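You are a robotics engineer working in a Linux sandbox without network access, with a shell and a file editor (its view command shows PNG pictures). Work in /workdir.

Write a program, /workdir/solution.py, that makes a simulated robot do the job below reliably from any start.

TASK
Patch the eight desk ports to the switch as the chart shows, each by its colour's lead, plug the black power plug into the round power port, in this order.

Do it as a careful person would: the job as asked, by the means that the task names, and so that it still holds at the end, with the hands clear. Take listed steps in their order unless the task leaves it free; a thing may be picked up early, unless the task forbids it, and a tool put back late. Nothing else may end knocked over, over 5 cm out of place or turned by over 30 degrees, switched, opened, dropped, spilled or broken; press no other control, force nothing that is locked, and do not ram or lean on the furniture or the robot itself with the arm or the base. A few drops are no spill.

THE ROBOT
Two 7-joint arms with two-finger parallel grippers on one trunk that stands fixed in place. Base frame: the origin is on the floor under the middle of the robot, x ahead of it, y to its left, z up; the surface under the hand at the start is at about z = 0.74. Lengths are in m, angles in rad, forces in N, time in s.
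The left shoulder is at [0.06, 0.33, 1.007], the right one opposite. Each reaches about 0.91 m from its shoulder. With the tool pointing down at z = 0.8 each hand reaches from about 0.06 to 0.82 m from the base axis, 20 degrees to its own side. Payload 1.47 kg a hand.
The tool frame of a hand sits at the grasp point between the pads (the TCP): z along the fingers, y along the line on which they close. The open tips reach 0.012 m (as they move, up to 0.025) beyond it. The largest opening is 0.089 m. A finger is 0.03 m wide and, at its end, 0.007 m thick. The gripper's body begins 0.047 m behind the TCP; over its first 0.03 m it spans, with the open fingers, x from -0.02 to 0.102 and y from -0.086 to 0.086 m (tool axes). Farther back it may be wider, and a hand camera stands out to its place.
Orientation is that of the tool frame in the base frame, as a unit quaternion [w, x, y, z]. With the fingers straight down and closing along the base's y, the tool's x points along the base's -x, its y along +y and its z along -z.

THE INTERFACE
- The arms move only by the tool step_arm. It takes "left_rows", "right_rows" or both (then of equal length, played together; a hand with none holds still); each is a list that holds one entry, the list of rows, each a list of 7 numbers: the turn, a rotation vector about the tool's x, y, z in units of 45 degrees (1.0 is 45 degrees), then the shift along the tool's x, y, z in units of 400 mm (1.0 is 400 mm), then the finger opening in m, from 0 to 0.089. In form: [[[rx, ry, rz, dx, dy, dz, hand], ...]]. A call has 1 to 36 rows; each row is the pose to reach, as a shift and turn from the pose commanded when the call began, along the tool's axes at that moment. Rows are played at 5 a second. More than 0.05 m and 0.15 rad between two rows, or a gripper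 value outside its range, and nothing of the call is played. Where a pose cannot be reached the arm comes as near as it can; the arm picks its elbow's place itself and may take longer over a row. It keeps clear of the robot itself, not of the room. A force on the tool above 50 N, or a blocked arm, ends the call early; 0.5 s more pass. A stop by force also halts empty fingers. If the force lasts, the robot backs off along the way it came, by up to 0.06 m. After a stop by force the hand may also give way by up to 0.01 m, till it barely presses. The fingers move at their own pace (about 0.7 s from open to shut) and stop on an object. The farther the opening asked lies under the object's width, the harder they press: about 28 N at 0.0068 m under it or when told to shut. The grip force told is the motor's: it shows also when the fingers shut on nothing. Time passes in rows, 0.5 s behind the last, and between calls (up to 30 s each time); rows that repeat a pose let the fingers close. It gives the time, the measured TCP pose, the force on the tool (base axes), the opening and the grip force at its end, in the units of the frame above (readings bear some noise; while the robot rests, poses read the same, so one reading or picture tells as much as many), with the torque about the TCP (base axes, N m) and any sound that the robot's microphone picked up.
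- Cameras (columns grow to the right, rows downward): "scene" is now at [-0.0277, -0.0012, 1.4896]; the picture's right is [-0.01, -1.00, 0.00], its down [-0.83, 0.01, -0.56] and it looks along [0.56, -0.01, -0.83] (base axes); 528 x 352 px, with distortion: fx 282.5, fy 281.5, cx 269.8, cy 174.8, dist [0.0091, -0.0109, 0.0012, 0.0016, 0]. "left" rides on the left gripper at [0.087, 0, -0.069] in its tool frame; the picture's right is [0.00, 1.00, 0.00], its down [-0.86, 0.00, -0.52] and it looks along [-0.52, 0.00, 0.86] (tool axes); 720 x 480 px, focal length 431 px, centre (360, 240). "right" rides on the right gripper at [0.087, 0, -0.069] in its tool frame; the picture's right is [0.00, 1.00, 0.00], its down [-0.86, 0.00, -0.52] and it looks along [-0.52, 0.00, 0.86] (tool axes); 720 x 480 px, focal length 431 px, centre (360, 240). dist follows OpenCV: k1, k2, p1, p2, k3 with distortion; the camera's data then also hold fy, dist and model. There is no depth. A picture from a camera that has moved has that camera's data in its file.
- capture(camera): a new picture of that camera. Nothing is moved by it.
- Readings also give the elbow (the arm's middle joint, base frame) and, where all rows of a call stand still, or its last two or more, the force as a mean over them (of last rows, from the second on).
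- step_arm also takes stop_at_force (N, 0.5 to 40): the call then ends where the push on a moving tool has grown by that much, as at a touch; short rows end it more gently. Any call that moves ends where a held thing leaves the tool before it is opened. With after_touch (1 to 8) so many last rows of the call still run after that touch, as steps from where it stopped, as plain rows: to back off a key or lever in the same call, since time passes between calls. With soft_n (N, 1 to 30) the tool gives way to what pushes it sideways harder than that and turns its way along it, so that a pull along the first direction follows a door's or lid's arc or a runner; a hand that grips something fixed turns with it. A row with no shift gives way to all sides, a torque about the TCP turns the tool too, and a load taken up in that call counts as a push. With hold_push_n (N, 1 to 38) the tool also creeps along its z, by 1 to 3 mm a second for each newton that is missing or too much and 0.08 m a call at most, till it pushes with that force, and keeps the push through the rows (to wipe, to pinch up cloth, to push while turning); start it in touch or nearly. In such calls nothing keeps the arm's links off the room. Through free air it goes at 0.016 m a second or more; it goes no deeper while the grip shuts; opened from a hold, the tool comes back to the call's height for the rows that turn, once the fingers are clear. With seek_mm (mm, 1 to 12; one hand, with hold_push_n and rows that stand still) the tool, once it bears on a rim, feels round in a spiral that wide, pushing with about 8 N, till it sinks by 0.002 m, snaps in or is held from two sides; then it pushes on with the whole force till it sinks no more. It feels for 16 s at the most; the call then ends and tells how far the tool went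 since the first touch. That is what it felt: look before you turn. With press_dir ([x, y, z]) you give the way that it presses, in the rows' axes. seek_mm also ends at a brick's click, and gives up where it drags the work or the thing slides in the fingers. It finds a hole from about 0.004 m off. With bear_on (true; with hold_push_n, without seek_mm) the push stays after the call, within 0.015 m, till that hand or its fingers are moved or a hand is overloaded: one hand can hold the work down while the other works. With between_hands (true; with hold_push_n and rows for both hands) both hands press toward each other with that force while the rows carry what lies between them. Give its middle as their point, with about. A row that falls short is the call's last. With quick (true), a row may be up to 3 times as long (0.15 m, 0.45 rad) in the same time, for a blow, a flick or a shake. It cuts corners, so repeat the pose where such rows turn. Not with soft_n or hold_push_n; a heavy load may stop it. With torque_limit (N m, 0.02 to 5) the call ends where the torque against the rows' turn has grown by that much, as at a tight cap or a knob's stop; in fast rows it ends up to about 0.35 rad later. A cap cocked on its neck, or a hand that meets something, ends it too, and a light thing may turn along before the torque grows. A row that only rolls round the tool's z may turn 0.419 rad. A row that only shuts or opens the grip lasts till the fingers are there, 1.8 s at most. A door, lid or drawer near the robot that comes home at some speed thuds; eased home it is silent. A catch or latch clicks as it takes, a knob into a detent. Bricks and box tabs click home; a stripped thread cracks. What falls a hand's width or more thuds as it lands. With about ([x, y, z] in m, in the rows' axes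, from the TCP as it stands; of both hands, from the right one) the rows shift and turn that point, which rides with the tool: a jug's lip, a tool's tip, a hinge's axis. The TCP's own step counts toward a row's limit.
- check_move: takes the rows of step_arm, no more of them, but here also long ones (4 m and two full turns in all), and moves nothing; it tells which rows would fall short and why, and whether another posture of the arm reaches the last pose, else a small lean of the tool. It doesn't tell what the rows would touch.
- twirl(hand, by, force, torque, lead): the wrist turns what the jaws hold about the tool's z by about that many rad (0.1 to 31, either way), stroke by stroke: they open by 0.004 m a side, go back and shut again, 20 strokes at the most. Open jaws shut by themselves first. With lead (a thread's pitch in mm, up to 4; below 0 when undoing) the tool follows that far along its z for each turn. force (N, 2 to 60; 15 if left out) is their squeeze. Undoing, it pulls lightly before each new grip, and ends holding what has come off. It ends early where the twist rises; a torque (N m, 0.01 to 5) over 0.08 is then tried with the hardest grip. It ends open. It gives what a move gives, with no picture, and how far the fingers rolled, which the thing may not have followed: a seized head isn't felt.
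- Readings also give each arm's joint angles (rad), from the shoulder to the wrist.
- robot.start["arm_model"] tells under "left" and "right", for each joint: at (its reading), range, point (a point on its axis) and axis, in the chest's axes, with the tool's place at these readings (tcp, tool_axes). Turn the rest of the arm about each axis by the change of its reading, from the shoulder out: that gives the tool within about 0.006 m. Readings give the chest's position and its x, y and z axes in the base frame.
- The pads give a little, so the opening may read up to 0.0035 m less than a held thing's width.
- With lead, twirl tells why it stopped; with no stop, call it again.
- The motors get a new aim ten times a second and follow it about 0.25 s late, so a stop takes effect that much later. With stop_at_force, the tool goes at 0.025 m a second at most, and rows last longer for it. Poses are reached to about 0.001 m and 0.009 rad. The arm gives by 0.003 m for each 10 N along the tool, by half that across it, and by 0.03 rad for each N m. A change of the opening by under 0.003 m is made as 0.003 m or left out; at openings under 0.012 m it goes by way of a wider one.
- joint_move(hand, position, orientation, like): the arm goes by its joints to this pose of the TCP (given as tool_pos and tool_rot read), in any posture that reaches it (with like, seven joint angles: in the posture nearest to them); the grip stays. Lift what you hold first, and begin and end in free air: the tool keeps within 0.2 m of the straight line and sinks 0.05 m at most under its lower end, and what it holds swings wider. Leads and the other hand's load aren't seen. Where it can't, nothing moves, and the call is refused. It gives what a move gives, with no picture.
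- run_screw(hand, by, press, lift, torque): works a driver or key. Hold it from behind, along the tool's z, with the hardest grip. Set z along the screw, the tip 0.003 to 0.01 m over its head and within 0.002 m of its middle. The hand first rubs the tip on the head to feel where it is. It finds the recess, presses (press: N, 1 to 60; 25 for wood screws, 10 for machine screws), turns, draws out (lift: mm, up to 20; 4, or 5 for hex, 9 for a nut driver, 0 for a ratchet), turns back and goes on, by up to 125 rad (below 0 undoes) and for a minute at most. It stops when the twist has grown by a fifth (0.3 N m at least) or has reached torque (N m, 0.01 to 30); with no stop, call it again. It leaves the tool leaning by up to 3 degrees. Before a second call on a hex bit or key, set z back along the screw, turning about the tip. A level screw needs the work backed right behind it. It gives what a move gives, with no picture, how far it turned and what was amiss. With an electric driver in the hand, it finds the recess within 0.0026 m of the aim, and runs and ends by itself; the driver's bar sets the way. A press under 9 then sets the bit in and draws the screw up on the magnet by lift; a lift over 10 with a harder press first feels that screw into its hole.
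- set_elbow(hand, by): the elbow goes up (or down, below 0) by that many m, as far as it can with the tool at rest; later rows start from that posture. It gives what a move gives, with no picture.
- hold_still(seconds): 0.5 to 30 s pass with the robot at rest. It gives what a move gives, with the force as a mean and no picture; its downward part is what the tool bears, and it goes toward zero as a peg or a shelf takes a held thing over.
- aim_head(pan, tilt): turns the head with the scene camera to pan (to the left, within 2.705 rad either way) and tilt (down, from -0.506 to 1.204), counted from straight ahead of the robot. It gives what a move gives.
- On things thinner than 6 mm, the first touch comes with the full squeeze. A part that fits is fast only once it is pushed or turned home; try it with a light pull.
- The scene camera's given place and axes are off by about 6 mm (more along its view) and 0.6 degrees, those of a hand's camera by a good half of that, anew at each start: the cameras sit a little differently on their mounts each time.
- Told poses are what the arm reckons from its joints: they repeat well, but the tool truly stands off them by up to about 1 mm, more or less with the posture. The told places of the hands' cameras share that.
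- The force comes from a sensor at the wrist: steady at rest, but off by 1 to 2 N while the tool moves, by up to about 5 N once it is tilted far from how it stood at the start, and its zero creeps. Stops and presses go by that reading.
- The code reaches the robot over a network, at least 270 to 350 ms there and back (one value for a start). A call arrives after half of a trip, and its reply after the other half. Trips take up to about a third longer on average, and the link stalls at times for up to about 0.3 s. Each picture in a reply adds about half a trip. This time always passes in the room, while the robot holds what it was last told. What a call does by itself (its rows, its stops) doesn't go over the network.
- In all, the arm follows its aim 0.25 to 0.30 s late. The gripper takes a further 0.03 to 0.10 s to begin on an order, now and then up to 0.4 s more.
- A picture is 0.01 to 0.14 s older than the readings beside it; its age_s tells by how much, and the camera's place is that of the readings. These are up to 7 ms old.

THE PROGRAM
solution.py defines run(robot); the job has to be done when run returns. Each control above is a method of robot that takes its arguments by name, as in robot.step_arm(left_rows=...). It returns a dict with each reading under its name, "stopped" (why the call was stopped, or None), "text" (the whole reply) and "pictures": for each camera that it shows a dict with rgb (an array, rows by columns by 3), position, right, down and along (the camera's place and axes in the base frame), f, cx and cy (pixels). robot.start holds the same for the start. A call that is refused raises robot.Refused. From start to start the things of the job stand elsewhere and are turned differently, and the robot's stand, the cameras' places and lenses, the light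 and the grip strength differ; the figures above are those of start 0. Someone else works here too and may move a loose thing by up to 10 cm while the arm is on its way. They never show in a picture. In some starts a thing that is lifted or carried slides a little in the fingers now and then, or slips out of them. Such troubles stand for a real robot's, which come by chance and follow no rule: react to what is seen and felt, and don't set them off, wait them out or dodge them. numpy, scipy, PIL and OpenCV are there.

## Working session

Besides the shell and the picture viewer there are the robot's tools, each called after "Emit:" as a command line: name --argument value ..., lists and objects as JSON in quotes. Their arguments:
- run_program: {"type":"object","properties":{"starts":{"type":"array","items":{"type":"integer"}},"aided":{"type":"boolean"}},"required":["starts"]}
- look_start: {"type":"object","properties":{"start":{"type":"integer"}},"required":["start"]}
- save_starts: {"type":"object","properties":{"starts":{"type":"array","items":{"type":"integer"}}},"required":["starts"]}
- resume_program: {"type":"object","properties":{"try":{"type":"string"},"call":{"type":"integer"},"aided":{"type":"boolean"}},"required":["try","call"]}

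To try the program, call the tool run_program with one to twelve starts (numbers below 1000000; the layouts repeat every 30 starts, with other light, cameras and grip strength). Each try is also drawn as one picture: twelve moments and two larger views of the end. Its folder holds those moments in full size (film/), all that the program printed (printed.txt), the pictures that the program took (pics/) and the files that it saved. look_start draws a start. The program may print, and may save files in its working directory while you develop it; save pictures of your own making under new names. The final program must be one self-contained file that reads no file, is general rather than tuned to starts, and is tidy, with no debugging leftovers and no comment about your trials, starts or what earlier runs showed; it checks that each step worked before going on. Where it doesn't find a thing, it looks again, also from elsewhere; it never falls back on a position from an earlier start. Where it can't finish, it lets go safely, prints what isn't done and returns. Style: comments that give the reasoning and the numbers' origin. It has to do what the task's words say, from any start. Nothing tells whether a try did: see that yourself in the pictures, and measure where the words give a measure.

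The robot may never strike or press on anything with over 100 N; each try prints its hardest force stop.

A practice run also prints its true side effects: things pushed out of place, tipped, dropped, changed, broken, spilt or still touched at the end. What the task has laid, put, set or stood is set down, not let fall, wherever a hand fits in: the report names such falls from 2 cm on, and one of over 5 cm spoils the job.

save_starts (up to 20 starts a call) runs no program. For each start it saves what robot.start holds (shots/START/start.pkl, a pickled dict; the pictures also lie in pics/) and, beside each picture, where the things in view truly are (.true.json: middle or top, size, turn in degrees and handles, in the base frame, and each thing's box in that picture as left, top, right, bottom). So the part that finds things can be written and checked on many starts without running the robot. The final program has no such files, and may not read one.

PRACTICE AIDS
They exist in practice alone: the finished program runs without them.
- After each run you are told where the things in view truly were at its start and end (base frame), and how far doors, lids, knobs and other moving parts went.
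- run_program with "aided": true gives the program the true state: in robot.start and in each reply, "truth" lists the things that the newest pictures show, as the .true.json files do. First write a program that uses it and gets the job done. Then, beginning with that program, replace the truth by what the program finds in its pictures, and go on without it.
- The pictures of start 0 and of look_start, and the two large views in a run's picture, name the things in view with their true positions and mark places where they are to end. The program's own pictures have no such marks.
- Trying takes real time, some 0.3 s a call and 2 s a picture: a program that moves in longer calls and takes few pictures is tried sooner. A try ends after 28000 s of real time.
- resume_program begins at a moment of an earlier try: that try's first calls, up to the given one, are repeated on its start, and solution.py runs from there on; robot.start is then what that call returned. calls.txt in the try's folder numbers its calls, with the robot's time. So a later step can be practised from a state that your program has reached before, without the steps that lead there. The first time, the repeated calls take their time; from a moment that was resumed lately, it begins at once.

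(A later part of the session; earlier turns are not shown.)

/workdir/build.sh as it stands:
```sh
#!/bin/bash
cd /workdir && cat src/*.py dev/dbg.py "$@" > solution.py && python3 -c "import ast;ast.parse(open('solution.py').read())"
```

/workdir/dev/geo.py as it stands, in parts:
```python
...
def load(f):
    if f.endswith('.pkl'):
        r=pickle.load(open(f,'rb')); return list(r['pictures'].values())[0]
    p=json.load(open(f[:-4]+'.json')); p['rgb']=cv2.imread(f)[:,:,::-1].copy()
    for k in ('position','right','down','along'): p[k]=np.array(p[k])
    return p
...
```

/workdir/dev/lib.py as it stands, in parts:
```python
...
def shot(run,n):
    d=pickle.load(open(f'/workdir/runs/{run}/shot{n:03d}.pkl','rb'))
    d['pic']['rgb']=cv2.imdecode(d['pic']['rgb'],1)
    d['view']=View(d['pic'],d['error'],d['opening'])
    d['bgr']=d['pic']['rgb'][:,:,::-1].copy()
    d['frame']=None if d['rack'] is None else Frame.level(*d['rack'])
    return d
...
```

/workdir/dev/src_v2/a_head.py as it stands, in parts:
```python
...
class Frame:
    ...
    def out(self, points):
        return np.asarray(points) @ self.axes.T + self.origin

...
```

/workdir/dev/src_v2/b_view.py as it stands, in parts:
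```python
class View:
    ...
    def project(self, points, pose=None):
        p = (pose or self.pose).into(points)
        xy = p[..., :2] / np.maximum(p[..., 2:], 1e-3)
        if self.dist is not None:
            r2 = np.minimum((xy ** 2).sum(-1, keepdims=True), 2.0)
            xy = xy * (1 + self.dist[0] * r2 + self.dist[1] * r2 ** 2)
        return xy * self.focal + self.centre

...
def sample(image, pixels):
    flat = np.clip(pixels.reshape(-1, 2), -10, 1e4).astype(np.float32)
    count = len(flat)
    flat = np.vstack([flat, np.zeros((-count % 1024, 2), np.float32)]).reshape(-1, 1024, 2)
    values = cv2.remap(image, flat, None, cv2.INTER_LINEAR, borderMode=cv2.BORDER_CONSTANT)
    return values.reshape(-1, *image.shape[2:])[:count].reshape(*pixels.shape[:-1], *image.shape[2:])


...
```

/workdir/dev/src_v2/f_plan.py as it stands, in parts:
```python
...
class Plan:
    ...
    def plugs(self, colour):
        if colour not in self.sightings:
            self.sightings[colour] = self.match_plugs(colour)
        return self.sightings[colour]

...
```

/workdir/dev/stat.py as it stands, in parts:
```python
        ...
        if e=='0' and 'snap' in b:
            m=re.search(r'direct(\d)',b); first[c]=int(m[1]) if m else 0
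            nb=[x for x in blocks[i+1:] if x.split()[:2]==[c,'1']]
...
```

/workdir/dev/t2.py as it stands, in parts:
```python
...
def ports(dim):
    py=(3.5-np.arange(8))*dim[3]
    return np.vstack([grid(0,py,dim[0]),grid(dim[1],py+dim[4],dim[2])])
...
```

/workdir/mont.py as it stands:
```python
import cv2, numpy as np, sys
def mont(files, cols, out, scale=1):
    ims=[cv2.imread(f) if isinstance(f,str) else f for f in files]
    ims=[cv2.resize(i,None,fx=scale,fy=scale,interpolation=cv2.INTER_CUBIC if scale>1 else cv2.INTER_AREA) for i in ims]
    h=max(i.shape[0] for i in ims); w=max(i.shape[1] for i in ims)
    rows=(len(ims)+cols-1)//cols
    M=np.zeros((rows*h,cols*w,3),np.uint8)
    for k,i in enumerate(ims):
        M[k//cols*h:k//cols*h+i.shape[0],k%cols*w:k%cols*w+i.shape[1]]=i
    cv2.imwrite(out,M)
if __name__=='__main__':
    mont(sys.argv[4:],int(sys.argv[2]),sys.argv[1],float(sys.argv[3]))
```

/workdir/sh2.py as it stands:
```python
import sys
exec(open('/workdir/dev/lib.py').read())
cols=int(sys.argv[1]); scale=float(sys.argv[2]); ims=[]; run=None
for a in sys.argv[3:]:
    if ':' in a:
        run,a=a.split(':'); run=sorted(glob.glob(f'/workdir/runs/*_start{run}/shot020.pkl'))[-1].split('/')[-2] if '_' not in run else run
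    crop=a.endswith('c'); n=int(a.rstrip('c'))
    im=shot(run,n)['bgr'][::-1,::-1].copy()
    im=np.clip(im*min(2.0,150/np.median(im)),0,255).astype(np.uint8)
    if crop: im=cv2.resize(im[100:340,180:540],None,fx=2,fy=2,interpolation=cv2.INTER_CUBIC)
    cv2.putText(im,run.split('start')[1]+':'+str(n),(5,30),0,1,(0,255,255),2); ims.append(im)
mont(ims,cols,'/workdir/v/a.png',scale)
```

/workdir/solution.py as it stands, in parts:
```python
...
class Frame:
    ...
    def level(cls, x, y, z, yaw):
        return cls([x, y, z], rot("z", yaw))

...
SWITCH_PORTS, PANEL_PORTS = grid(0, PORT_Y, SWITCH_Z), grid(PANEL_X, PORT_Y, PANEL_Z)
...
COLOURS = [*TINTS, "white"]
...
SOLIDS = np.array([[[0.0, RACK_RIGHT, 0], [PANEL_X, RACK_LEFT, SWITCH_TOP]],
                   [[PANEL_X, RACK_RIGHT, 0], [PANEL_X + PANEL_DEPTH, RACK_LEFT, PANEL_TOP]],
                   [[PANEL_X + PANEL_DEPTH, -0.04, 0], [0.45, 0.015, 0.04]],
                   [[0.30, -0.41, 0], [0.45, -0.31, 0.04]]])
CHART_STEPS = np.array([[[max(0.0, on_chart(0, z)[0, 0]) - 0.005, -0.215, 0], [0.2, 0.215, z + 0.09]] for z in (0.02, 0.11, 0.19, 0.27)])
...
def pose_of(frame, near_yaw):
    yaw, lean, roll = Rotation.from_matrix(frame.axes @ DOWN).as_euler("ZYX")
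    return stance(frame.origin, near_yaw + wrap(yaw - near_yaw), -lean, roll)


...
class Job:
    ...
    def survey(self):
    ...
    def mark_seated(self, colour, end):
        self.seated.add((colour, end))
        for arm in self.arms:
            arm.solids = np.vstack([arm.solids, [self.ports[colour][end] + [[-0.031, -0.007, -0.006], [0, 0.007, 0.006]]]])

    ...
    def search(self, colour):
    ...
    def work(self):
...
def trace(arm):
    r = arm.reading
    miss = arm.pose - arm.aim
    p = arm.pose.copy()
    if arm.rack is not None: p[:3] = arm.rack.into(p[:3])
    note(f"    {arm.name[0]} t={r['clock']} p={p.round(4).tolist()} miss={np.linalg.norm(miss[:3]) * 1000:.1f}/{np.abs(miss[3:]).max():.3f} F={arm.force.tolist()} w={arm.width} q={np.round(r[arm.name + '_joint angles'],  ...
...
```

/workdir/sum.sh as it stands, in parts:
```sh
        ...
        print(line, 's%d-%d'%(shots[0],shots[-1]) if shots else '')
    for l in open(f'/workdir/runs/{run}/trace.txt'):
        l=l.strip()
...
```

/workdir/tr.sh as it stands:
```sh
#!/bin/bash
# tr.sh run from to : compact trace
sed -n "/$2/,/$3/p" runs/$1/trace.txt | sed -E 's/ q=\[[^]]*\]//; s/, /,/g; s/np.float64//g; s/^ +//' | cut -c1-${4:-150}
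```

View /workdir/v/a.png

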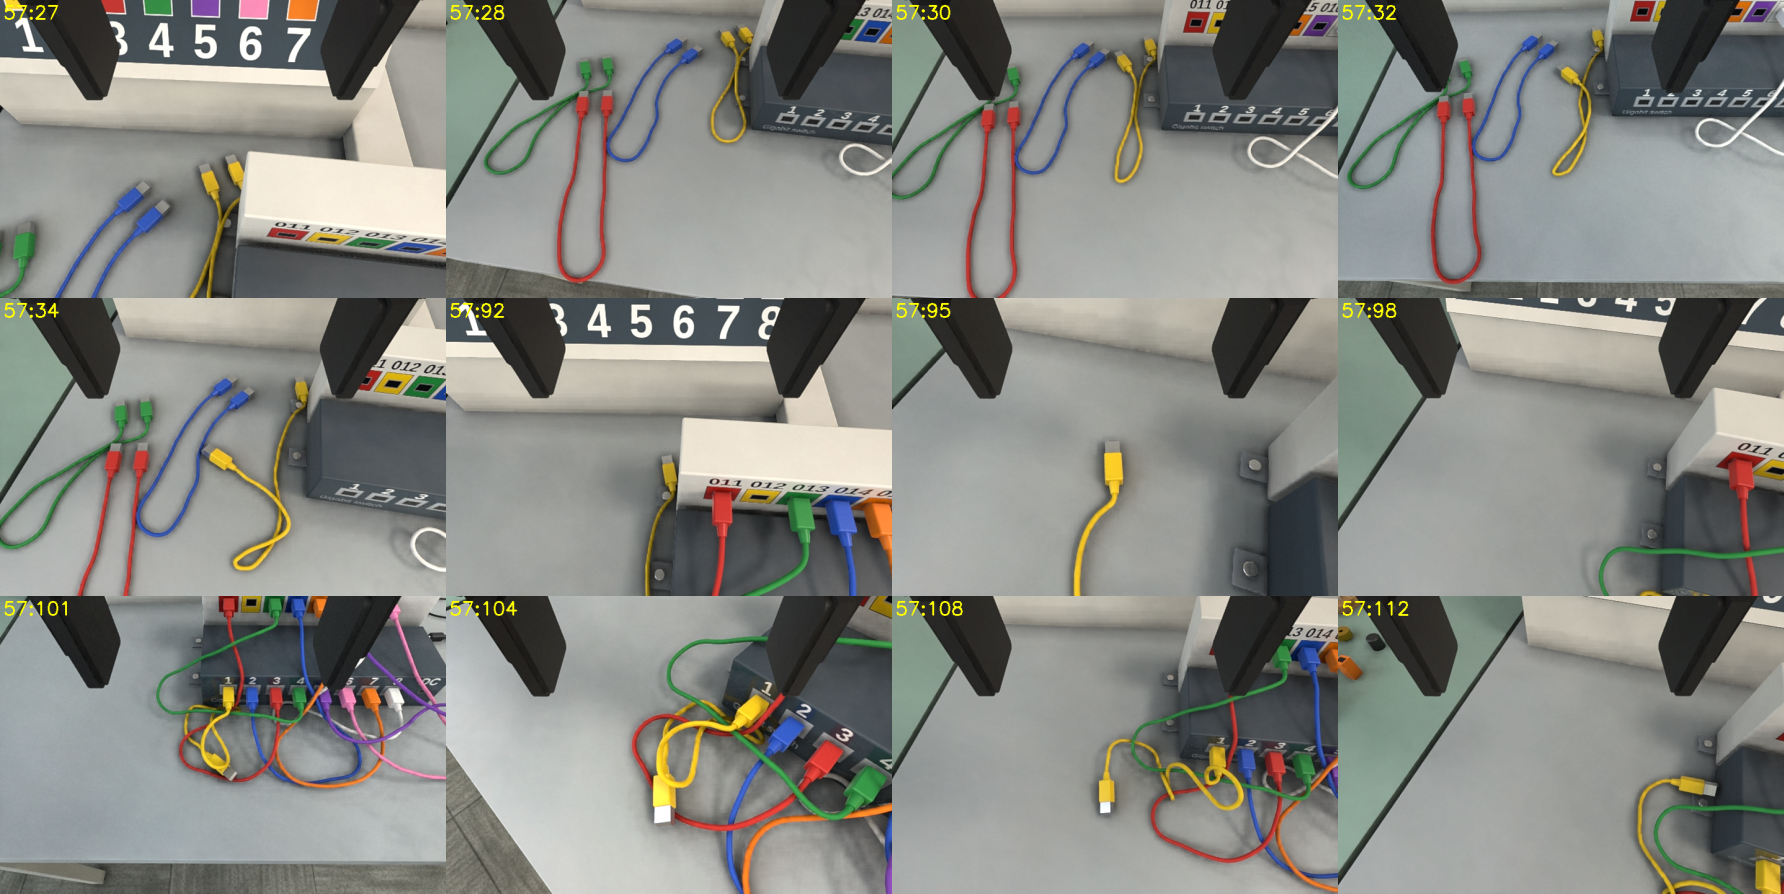

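```bash
cd /workdir && sed -i "s|run=sorted(glob.glob(f'/workdir/runs/\*_start{run}'))\[-1\].split('/')\[-1\]|run=sorted(glob.glob(f'/workdir/runs/*_start{run}/shot020.pkl'))[-1].split('/')[-2]|" sh2.py && ./build.sh && python3 sh2.py 4 0.62 56:41 43 45 47 50 55 79:43 44 48 50 53 55
```

```text
(no output)
```

View /workdir/v/a.png

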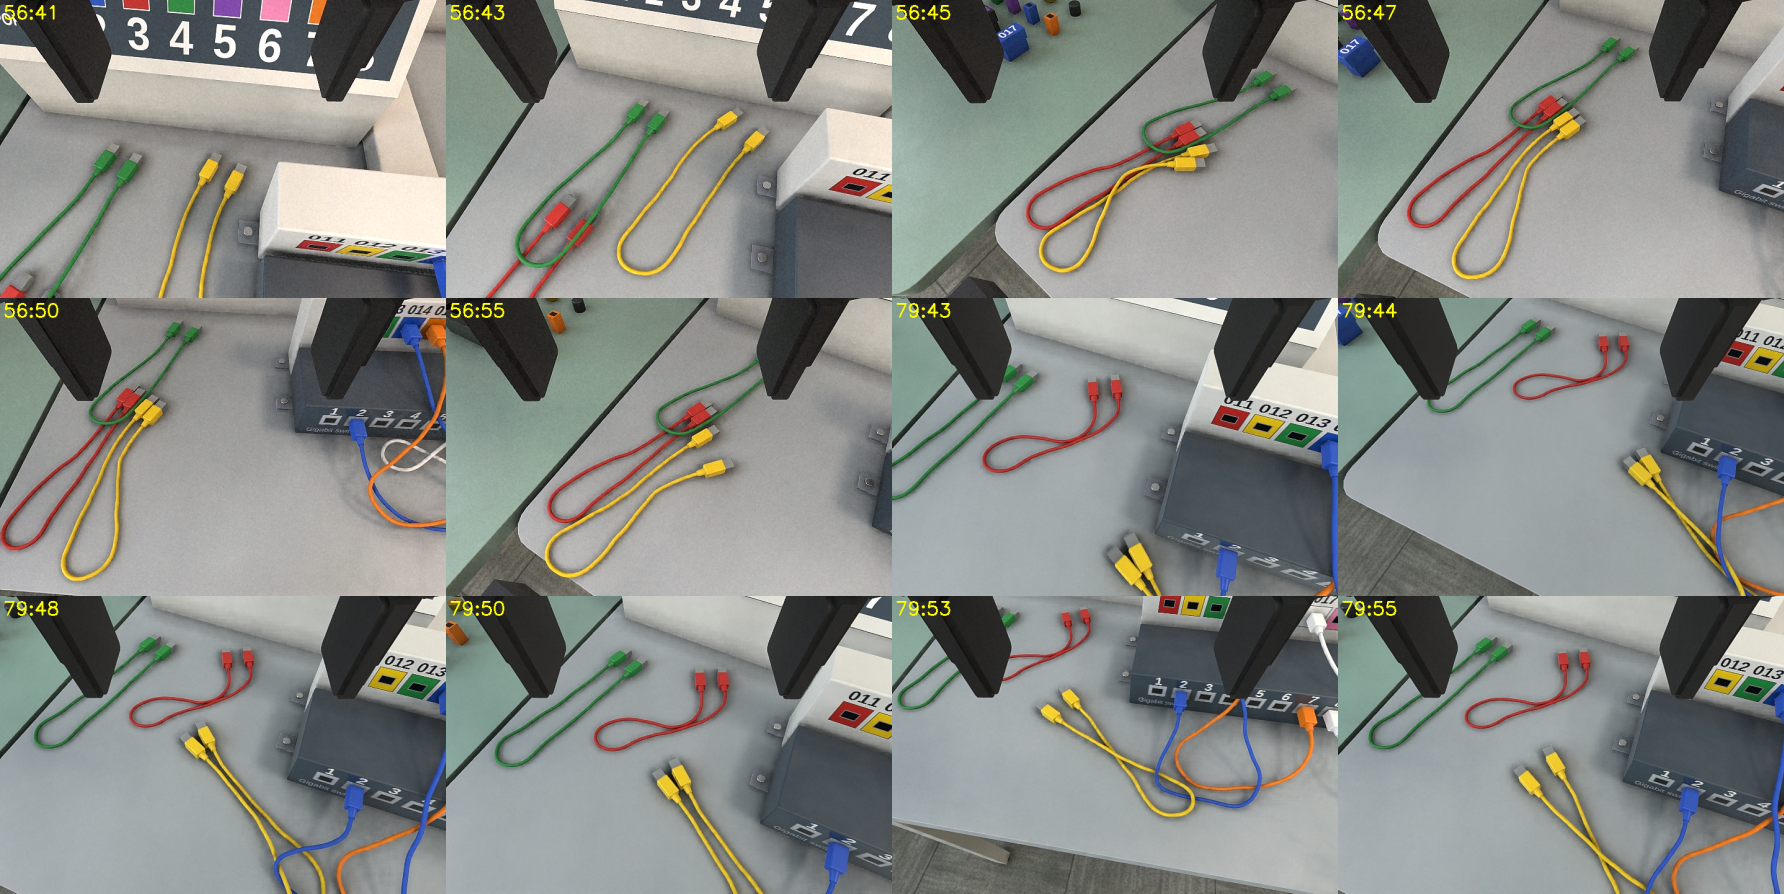

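```bash
cd /workdir && cat > dev/resume.py <<'E'
"""resume.py RUN CLOCK [code] : builds solution.py that continues that run from the attempt at CLOCK"""
import sys,re,glob,pickle,subprocess,os
import numpy as np
run,clock=sys.argv[1],float(sys.argv[2]); code=sys.argv[3] if len(sys.argv)>3 else 'job.work()'
cal={}
for f in sorted(glob.glob(f'/workdir/runs/{run}/shot0[0-2]*.pkl')):
    d=pickle.load(open(f,'rb'))
    if d['rack'] is not None: cal[d['hand']]=(d['rack'].tolist(),d['error'].tolist())
L=open(f'/workdir/runs/{run}/trace.txt').read().split('\n')
chart=[float(v) for v in re.search(r'\[(.*?)\]',[l for l in L if l.startswith('chart')][-1])[1].split()]
seated=[];where={}
for l in L:
    l=l.strip()
    if l.startswith('=='):
        p=l.split(); col=p[1]
        if float(p[3])>=clock-0.6: t=p[3]; break
    if l.startswith('grip'):
        m=re.search(r'direct(\d)',l); end=int(m[1]) if m else None
    if 'snap' in l and (col,end) not in seated: seated.append((col,end))
    if l.startswith('spot'): where[col]=[float(v) for v in re.search(r'\[(.*?)\]',l)[1].split()][:2]
call=[l.split()[0] for l in open(f'/workdir/runs/{run}/calls.txt') if l.split()[1]==t]
print('colour',col,'t',t,'call',call,'seated',len(seated))
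subprocess.run('./build.sh',shell=True,cwd='/workdir')
open('/workdir/solution.py','a').write(f'''
def _survey(self):
    sw="yellow blue red green purple pink orange white".split(); de="red yellow green blue orange purple white pink".split()
    for arm in self.arms:
        r,e={cal}[arm.name]; arm.rack=Frame.level(*r); arm.error=np.array(e)
        arm.solids=np.vstack([SOLIDS,CHART_STEPS+{chart}])
        arm.aim=pose_of(arm.frame, arm.side*2.0); arm.parked=abs(arm.aim[1])>0.55 and arm.aim[2]>1.03
        if not arm.parked: self.active=arm
    for c in COLOURS: self.ports[c]=[SWITCH_PORTS[sw.index(c)],PANEL_PORTS[de.index(c)]]
    for c,e in {seated}: self.mark_seated(c,e)
    self.where={{k:np.array(v) for k,v in {where}.items()}}
Job.survey=_survey
def _run(robot):
    job=Job(robot)
    {'job.survey(); ' if code!='job.work()' else ''}{code}
''')
E
python3 dev/resume.py 017_start73 782; python3 sh2.py 4 0.62 73:65 69 71 73 75 79 127 129 133 137 139 140
```

```text
colour orange t 782.1 call ['313'] seated 5
```

View /workdir/v/a.png

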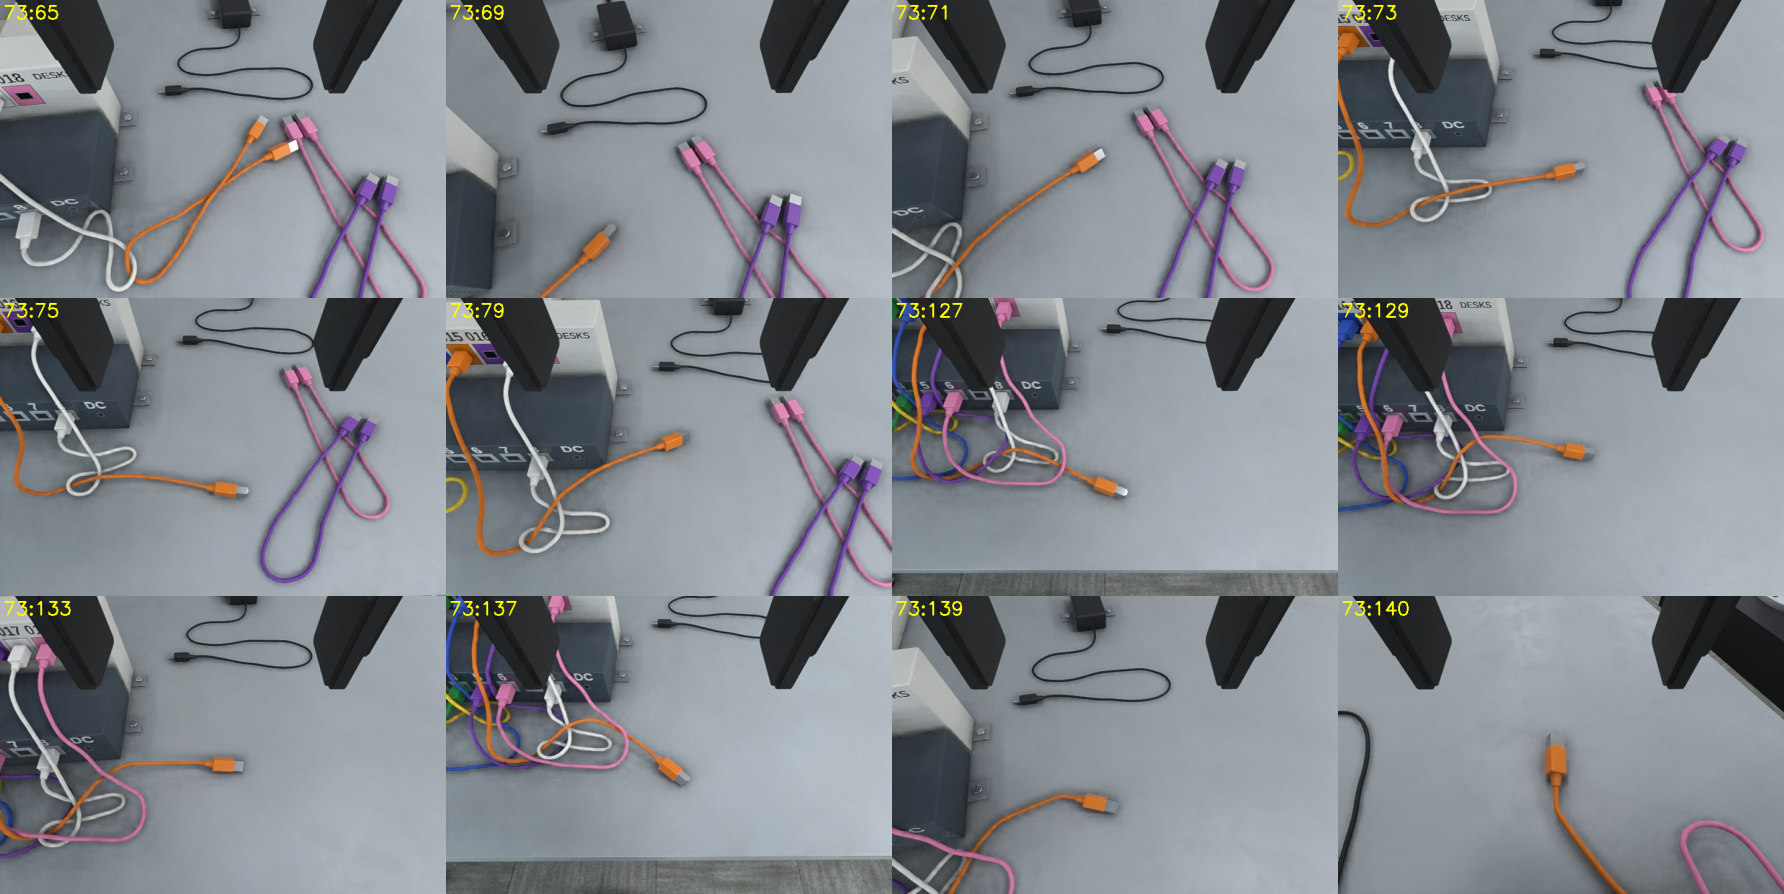

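```bash
cd /workdir && cat > dev/odd.py <<'E'
import re,sys,glob,collections
C=collections.defaultdict(lambda:[0,0,0])
for pre in sys.argv[1:]:
  for run in sorted(glob.glob('/workdir/runs/'+pre+'*')):
    seq=collections.defaultdict(list); first={}
    for l in open(run+'/trace.txt'):
        l=l.strip()
        if l.startswith('=='): col,n=l.split()[1:3]; seq[col,n].append('-')
        elif l.startswith('grip'):
            m=re.search(r'direct(\d)',l); end=int(m[1]) if m else None
            seq[col,n][-1]='c' if 'cable' in l else 'n'
        elif l.startswith('width'): seq[col,n][-1]=str(round(float(l.split()[1])*1e4)) if 'odd' in l else 'f'
        elif 'snap' in l: first.setdefault(col,end); seq[col,n][-1]='S'
    for (col,n),s in seq.items():
        if col in('black','end'): continue
        key=(n,first.get(col) if n=='1' else None)
        odd=any(x.isdigit() for x in s); C[key][0]+=1; C[key][1]+=odd; C[key][2]+=s!=['S']
        if odd or s[-1]!='S': print(run[-11:],col,n,'first',first.get(col),' '.join(s))
print(dict(C))
E
python3 dev/odd.py 015 016 017
```

```text
015_start33 pink 0 first None n n n n n n n n n n
015_start37 white 0 first None - n n n n c n n n n
015_start37 purple 0 first None n n n n n n n n n n
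016_start43 yellow 0 first None f f c c - - - c - - - - - -
016_start43 white 0 first 1 f f 180 180 S
016_start43 white 1 first 1 - - - - - - - - - - - - - -
016_start43 orange 0 first None c c c c c c c - - - - - - -
016_start44 yellow 1 first 1 179 175 171 175 171 175 175 122 122 f f f f 171
016_start44 white 0 first None n n n n n n n n n n n n n n
016_start45 green 1 first 0 - c c n n n f n n n n n n n
016_start48 yellow 0 first None f f f f f f f c c c - - - -
016_start49 blue 1 first 0 c c c c c 148 c c c n c c c c
016_start51 red 0 first 0 c 120 120 120 120 S
016_start51 red 1 first 0 125 160 125 120 120 160 120 120 120 120 120 120 120 120
016_start53 white 1 first 1 - - c c f c c - c - c - c c
017_start57 yellow 1 first 0 n f f f 173 179 n
017_start71 blue 1 first 1 f f n f 115 n n n n n n c c c
017_start73 orange 1 first 1 119 177 119 119 119 119 119 119 119 160 180 177 119 S
017_start74 yellow 0 first None f f f 122 122 122 122 122 122 179 122 122 122 122
{('0', None): [256, 3, 70], ('1', None): [61, 0, 7], ('1', 1): [61, 3, 10], ('1', 0): [126, 3, 14]}
```

```bash
cd /workdir && ./tr.sh 017_start74 "shot 131" "shot 133" 150 | head -12; T=$(grep -B1 "shot 132" runs/017_start74/trace.txt | head -1 | sed -E 's/.* t=([0-9.]+) .*/\1/'); grep " $T s" runs/017_start74/calls.txt
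cat > solution.py <<'E'
import numpy as np
from scipy.spatial.transform import Rotation
def run(robot):
    r=robot.start; hand='left'
    w,x,y,z=r[hand+'_tool_rot']; R=Rotation.from_quat([x,y,z,w]).as_matrix()
    d=R.T@np.array([1.0,0,0])
    print(r[hand+'_tool_pos'],r['clock'])
    r=robot.step_arm(**{hand+'_rows':[[[0,0,0,0,0,0,0.0]]*3]},hold_push_n=38,seek_mm=4,press_dir=d.tolist())
    print(r['text'])
E
```

```text
shot 131
l t=1877.4 p=[-0.0348,-0.1448,0.0535,0.008,0.002,-0.0] miss=0.6/0.003 F=[0.5,-0.8,1.5] w=0.0122  
shot 132
l t=1879.3 p=[-0.0313,-0.1453,0.0546,0.008,-0.004,0.006] miss=6.6/0.007 F=[-11.5,3.0,8.6] w=0.0122  
probe 0 0 [-12.    3.8   7.1]
l t=1880.4 p=[-0.034,-0.1451,0.0543,0.008,0.004,-0.0] miss=1.2/0.003 F=[0.5,-1.1,2.3] w=0.0122  
l t=1881.4 p=[-0.0346,-0.1444,0.0561,0.008,-0.0,0.0] miss=0.8/0.003 F=[0.5,-0.6,0.7] w=0.0122  
l t=1882.8 p=[-0.0312,-0.1451,0.0559,0.006,-0.006,0.006] miss=6.4/0.009 F=[-10.2,2.2,5.1] w=0.0122  
probe 0 0.0025 [-10.7   2.8   4.4]
l t=1883.9 p=[-0.0342,-0.1449,0.0562,0.008,0.002,-0.0] miss=0.5/0.003 F=[0.6,-0.5,1.0] w=0.0122  
l t=1884.9 p=[-0.0344,-0.1426,0.0539,0.01,0.002,-0.0] miss=0.8/0.001 F=[0.7,-0.7,1.3] w=0.0122  
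l t=1886.4 p=[-0.033,-0.1441,0.0536,0.002,-0.008,0.004] miss=8.3/0.011 F=[-12.2,0.5,6.8] w=0.0122  
700 1877.4 s step_arm
```

Emit:
resume_program --try "017_start74" --call 700

```text
start 74: the program ran to its end; ended at 1891 s after 1 calls; force stops 0; side effects: net dc plug is still touched; net pink lead is still touched; picture: runs/020_start74/film.png
truly, at the start (base frame, m): red patch lead middle [0.462, 0.57, 0.744]; red plug middle [0.575, 0.527, 0.746], turned -115.0 degrees; red plug middle [0.561, 0.498, 0.746], turned -115.0 degrees; yellow patch lead middle [0.306, 0.244, 0.743]; yellow plug middle [0.412, 0.305, 0.746], turned -68.0 degrees; yellow plug middle [0.425, 0.275, 0.746], turned -68.0 degrees; green patch lead middle [0.32, 0.574, 0.743]; green plug middle [0.441, 0.601, 0.746], turned -85.0 degrees; green plug middle [0.443, 0.568, 0.746], turned -85.0 degrees; blue patch lead middle [0.456, 0.484, 0.743]; blue plug middle [0.564, 0.425, 0.746], turned -127.0 degrees; blue plug middle [0.544, 0.398, 0.746], turned -127.0 degrees; orange patch lead middle [0.42, -0.161, 0.743]; orange plug middle [0.536, -0.119, 0.746], turned -78.0 degrees; orange plug middle [0.543, -0.151, 0.746], turned -78.0 degrees; purple patch lead middle [0.321, -0.395, 0.743]
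truly, at the end (base frame, m): red patch lead middle [0.403, 0.296, 0.772]; red plug middle [0.545, 0.27, 0.825], turned -90.0 degrees; red plug middle [0.439, 0.211, 0.772], turned -91.0 degrees; yellow patch lead middle [0.448, 0.404, 0.747]; yellow plug middle [0.478, 0.532, 0.746], turned 165.0 degrees; yellow plug middle [0.526, 0.429, 0.748], turned 129.0 degrees; green patch lead middle [0.4, 0.245, 0.777]; green plug middle [0.545, 0.21, 0.825], turned -90.0 degrees; green plug middle [0.44, 0.18, 0.772], turned -91.0 degrees; blue patch lead middle [0.401, 0.169, 0.768]; blue plug middle [0.44, 0.24, 0.772], turned -90.0 degrees; blue plug middle [0.545, 0.18, 0.825], turned -89.0 degrees; orange patch lead middle [0.404, 0.163, 0.77]; orange plug middle [0.545, 0.151, 0.825], turned -92.0 degrees; orange plug middle [0.44, 0.09, 0.772], turned -90.0 degrees; purple patch lead middle [0.405, 0.081, 0.776]
[0.4179, 0.0201, 0.7937] 1877.4
clock: 1890.6
left_tool_pos: [0.4351, 0.0199, 0.7941]
left_tool_rot: [-0.078, -0.002, 0.997, 0.0]
left_contact_force: [-1.6, -1.2, 1.2]
left_mean force: [-14.45, -0.78, 2.97]
left_torque: [0.07, -0.08, 0.02]
left_gripper_width: 0.0122
left_finger_force: 27.8
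left_joint angles: [-0.112, 0.557, 0.822, 2.028, -0.393, 0.885, -2.206]
left_elbow: [0.248, 0.312, 1.2369]
right_tool_pos: [0.2699, -0.56, 1.05]
right_tool_rot: [0.0, 0.565, 0.825, -0.001]
right_contact_force: [0.4, -0.2, -0.5]
right_mean force: [0.5, -0.28, -0.25]
right_torque: [-0.06, 0.1, -0.05]
right_gripper_width: 0.0182
right_finger_force: 0.1
right_joint angles: [-0.703, -0.578, -0.096, 2.323, -0.054, 1.395, -2.714]
right_elbow: [-0.0322, -0.259, 1.2809]
left joints allow a turn about the tool's z of: [1.222, -5.76]
the left tool went since the first touch: [0.014, 0.0003, -0.0006]
chest position: [0.0001, 0.0001, 1.007]
chest axes: [[1.0, 0.0, 0.0001], [0.0, 1.0, 0.0], [-0.0001, 0.0, 1.0]]
head pan, tilt: [0.175, 1.061]
stopped in row 3 (left hand): it sank and bears again, or is held from two sides; the commanded pose is now the measured one
```

```bash
cd /workdir && ./build.sh && cat > dev/t20.py <<'E'
exec(open('/workdir/dev/lib.py').read())
import re
ims=[]
for run in sorted(glob.glob('runs/01[67]_*')):
    L=open(run+'/trace.txt').read().split('\n'); col=None; last=None
    for i,l in enumerate(L):
        s=l.strip()
        if s.startswith('=='): col=s.split()[1]
        if col!='black': continue
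        if s.startswith('shot'): n=int(s.split()[1])
        if s.startswith('width'): last=n
        if 'snap' in s:
            p=eval(re.search(r'p=(\[.*?\])',L[i+1])[1])
            d=shot(run[5:],last); plan=Plan(d['view'],d['frame'],SOLIDS); pl=plan.plugs('black')
            if not pl: continue
            place=pl[0].place
            xs,ys=np.arange(-0.035,0.035,0.00025),np.arange(-0.014,0.014,0.00025)
            pts=np.stack(np.broadcast_arrays(xs[:,None],ys,0.006),-1)
            im=sample(d['view'].rgb,d['view'].project(d['frame'].out(place.out(pts))))[::-1,::-1,::-1]
            im=np.ascontiguousarray(np.clip(im*170/np.median(im),0,255).astype(np.uint8))
            for x in (-0.013,0.010,0.0195): y=int((0.035-x)/0.00025); cv2.line(im,(0,y),(14,y),(0,255,0))
            flip=abs(p[3])>1.5
            err=-(p[0]+0.021)*1000+21*np.sin(p[4])*(1 if flip else -1)
            cv2.putText(im,'%s%s %.1f'%(run[-2:],'F' if flip else '',err),(2,14),0,0.5,(0,0,255),1); ims.append(im)
mont(ims,11,'v/a.png',1.3)
E
python3 dev/t20.py
```

```text
(no output)
```

View /workdir/v/a.png

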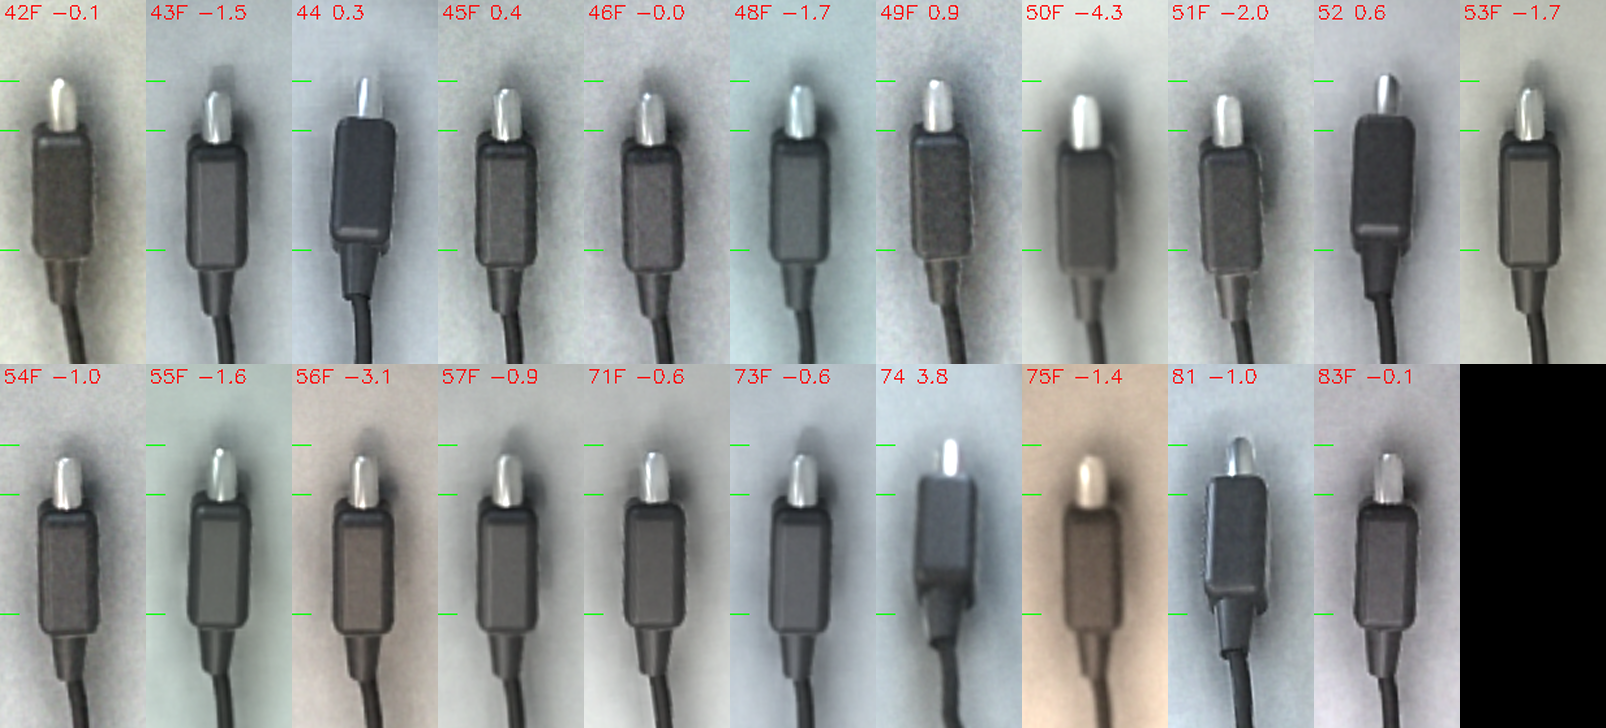

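```bash
cd /workdir && cat > dev/t21.py <<'E'
import re,glob,collections,sys,numpy as np
for run in sorted(glob.glob('runs/'+sys.argv[1]+'_*')):
    L=open(run+'/trace.txt').read().split('\n'); D=collections.defaultdict(list)
    for i,l in enumerate(L):
        if 'snap' in l:
            p=eval(re.search(r'p=(\[.*?\])',L[i+1])[1])
            if abs(p[3])>1 or abs(p[4])>0.04 or p[1]<-0.13: continue
            panel=p[0]>0.04
            D[l.strip()[0]].append([(p[0]-0.105*panel+0.021)*1e3,((p[1]+0.03)%0.03-0.015)*1e3,(p[2]-0.053*panel-0.053)*1e3])
    print(run[-2:],' | '.join('%s n%d %s sd %s'%(k,len(v),np.mean(v,0).round(1),np.std(v,0).round(1)) for k,v in sorted(D.items())))
E
python3 dev/t21.py 017; python3 dev/t21.py 016; grep -h calib runs/017_start81/trace.txt
```

```text
54 l n9 [-0.3 -1.1  0.3] sd [0.6 0.6 0.3] | r n4 [ 0.2  0.1 -0.1] sd [0.8 0.2 0.5]
55 l n8 [ 0.6 -0.7  0.6] sd [0.5 0.2 0.9] | r n2 [-0.5  0.2  0.8] sd [0.3 0.  0.2]
56 l n4 [ 1.1 -0.6  0.7] sd [0.2 0.2 1.2] | r n6 [-0.3 -0.1  0. ] sd [1.  0.3 0.4]
57 l n6 [-0.3  0.1 -0. ] sd [0.8 0.1 0.5] | r n5 [ 0.9  1.5 -0.1] sd [0.7 0.3 0.4]
71 l n7 [ 1.2 -0.9  0.6] sd [0.7 0.1 0.9] | r n3 [-0.7  0.8  1.2] sd [1.  0.2 0.6]
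73 l n7 [1.3 0.1 1.3] sd [1.2 0.5 1.6] | r n8 [0.8 0.6 0.2] sd [1.  0.2 0.6]
74 l n1 [-0.5  0.   0.2] sd [0. 0. 0.] | r n6 [0.9 0.5 1.1] sd [0.7 0.1 1.2]
75 l n5 [0.5 0.  1.3] sd [0.7 0.1 1.4] | r n1 [0.4 0.2 0.8] sd [0. 0. 0.]
78 l n5 [0.1 0.4 0.7] sd [0.4 0.1 1. ] | r n7 [ 0.3 -0.1  0.2] sd [0.5 0.2 0.4]
79 l n7 [-0.  -0.5  0. ] sd [0.9 0.3 0.4] | r n6 [0.1 0.1 0.4] sd [0.6 0.3 0.3]
81 l n6 [ 1.1 -0.4  0. ] sd [0.7 0.2 0.7] | r n6 [-1.2 -1.7 -0.1] sd [0.7 0.4 0.6]
83 l n8 [ 0.7 -0.5  0.7] sd [0.6 0.2 1.1] | r n2 [ 1.5  1.2 -0.3] sd [0.  0.1 0.3]
41 l n7 [-0.   0.1 -0.2] sd [0.5 0.2 0.6] | r n4 [0.1 0.9 1.3] sd [0.4 0.1 1.4]
42 l n7 [ 0.4 -0.3  0.1] sd [0.5 0.1 0.3] | r n5 [0.1 0.2 1.4] sd [0.7 0.2 2. ]
43 l n5 [ 0.1 -1.3  0.4] sd [0.8 0.5 1.3] | r n3 [0.5 0.8 0.4] sd [0.8 0.1 0.9]
44 l n4 [ 0.4 -0.7  0.7] sd [0.4 0.2 0.4] | r n3 [1.1 0.4 0. ] sd [0.3 0.1 0.3]
45 l n4 [ 0.8 -0.6  0.9] sd [0.6 0.2 0.8] | r n1 [0.2 0.6 0.5] sd [0. 0. 0.]
46 l n8 [ 0.6 -1.5  0.6] sd [0.5 0.3 1.2] | r n6 [0.7 0.8 0.8] sd [1.  0.3 0.9]
48 l n2 [ 0.   0.2 -0.9] sd [0.5 0.2 0.5] | r n7 [-0.7 -0.3  0.2] sd [0.7 0.1 0.6]
49 l n6 [ 0.  -0.6  0.9] sd [1.2 0.2 1.1] | r n3 [-0.5  0.4 -0. ] sd [0.6 0.3 0.5]
50 l n7 [-0.8  0.2  0.5] sd [0.2 0.1 0.6] | r n6 [0.7 0.5 0.6] sd [0.7 0.1 0.7]
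51 l n6 [ 0.5 -0.9  0.5] sd [0.5 0.1 0.5] | r n5 [1.4 2.4 0.6] sd [0.6 0.2 0.5]
52 l n5 [ 0.7 -0.9  0.5] sd [0.5 0.1 1.2] | r n5 [-0.6 -1.2  0. ] sd [1.2 0.2 0.6]
53 l n9 [0.1 0.2 1.2] sd [0.6 0.2 1.3] | r n3 [-0.2  0.1  0.3] sd [0.6 0.3 0.5]
calib [0.54942593 0.06661238 0.73996731] 0.0060421928505600495 [ 0.00112053 -0.00120388 -0.00155045 -0.00611436  0.01099342 -0.00389043]
calib [0.54853055 0.0657062  0.73993704] -0.0005351028658226345 [ 4.00128131e-04  4.58570705e-05  2.79379554e-03  6.40638564e-03
```

```bash
cd /workdir && ./tr.sh 017_start78 "shot 93" "shot 94" 125 | tail -14; ./tr.sh 017_start75 "shot 71" "shot 73" 135 | tail -12; python3 -c "
import json
t=json.load(open('shots/0/pics/000_left.true.json'))['things']
print([x for x in t if 'lead' in str(x.get('name',''))][:1] if isinstance(t,list) else list(t.items())[:1])"; python3 sh2.py 4 0.62 78:93 94 97 75:71 72 79 83:76 77 78 73:27 35 45
```

```text
r t=1130.3 p=[-0.02,-0.1453,0.0548,-3.1437,0.02,0.006] miss=8.6/0.020 F=[-16.8,-1.2,4.1] w=0.012  
r t=1131.5 p=[-0.0191,-0.1455,0.0545,-3.1397,0.028,0.01] miss=13.1/0.028 F=[-24.5,-1.4,5.9] w=0.012  
r t=1132.5 p=[-0.0196,-0.1455,0.0543,-3.1496,0.002,0.002] miss=0.8/0.004 F=[-1.1,0.7,-1.5] w=0.012  
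r t=1134.0 p=[-0.0211,-0.1456,0.0546,-3.1516,-0.006,-0.006] miss=40.3/0.006 F=[-1.9,1.0,-0.8] w=0.012  stopped in row 2 (righ
r t=1135.3 p=[-0.0209,-0.1457,0.055,-3.1476,0.004,-0.006] miss=57.1/0.006 F=[-1.4,0.6,-1.0] w=0.012  stopped in row 1 (right 
r t=1136.6 p=[-0.0208,-0.1456,0.0552,-3.1476,0.008,-0.004] miss=163.5/1.660 F=[-2.4,0.5,-0.6] w=0.012  stopped in row 1 (righ
r t=1137.9 p=[-0.0209,-0.1456,0.0555,-3.1456,0.006,-0.004] miss=206.6/1.398 F=[-1.4,0.5,-0.6] w=0.012  stopped in row 1 (righ
r t=1139.2 p=[-0.0207,-0.1455,0.0553,-3.1456,0.002,-0.002] miss=28.3/0.004 F=[-1.3,0.4,0.1] w=0.012  stopped in row 2 (right 

r t=1140.4 p=[-0.0207,-0.1455,0.0553,-3.1456,0.002,-0.002] miss=0.0/0.000 F=[-0.7,0.4,-0.1] w=0.0207  
r t=1145.4 p=[-0.0207,-0.1458,0.1596,-3.1456,0.002,-0.002] miss=0.5/0.000 F=[-0.4,0.0,-0.5] w=0.0207  
== black 0 1145.4
r t=1151.6 p=[-0.0705,-0.145,0.2207,-0.006,0.006,-0.004] miss=1.1/0.006 F=[0.0,0.0,-0.2] w=0.0887  
shot 94
shot 72
plug [0.151 0.266 0.   ] 0.13 0.8 None
plug [0.138 0.247 0.   ] 0.3 0.79 (0.0,0.0052)
l t=818.9 p=[0.1279,0.2438,0.1296,3.4407,0.0026,0.0037] miss=0.4/0.004 F=[0.5,-0.5,-0.5] w=0.0229  
l t=823.2 p=[0.128,0.2437,0.0459,3.4426,0.0026,0.0037] miss=0.5/0.004 F=[0.5,-0.3,-0.1] w=0.0229  
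l t=825.4 p=[0.1284,0.2433,0.0374,3.4426,0.0023,0.0017] miss=7.8/0.002 F=[0.8,-0.6,0.3] w=0.0229  stopped in row 5 (left hand): the for
not taken
l t=826.5 p=[0.1283,0.2433,0.0374,3.4407,0.0026,0.0037] miss=0.1/0.002 F=[0.8,-0.8,0.5] w=0.0229  
l t=832.3 p=[0.1277,0.2435,0.16,3.4426,0.0026,0.0037] miss=0.7/0.002 F=[0.3,-0.7,-0.2] w=0.0229  
== blue 0 832.3
l t=838.2 p=[0.1029,0.2298,0.2196,0.5758,0.0044,0.0008] miss=0.9/0.004 F=[0.3,-0.5,-0.6] w=0.0888  
shot 73
[{'name': 'red patch lead', 'centre': [0.423, 0.407, 0.743], 'corners': [[0.336, 0.394, 0.742], [0.524, 0.385, 0.746], [0.525, 0.417, 0.746], [0.338, 0.425, 0.741]], 'top_z': 0.746, 'box': [534, 0, 640, 211]}]
```

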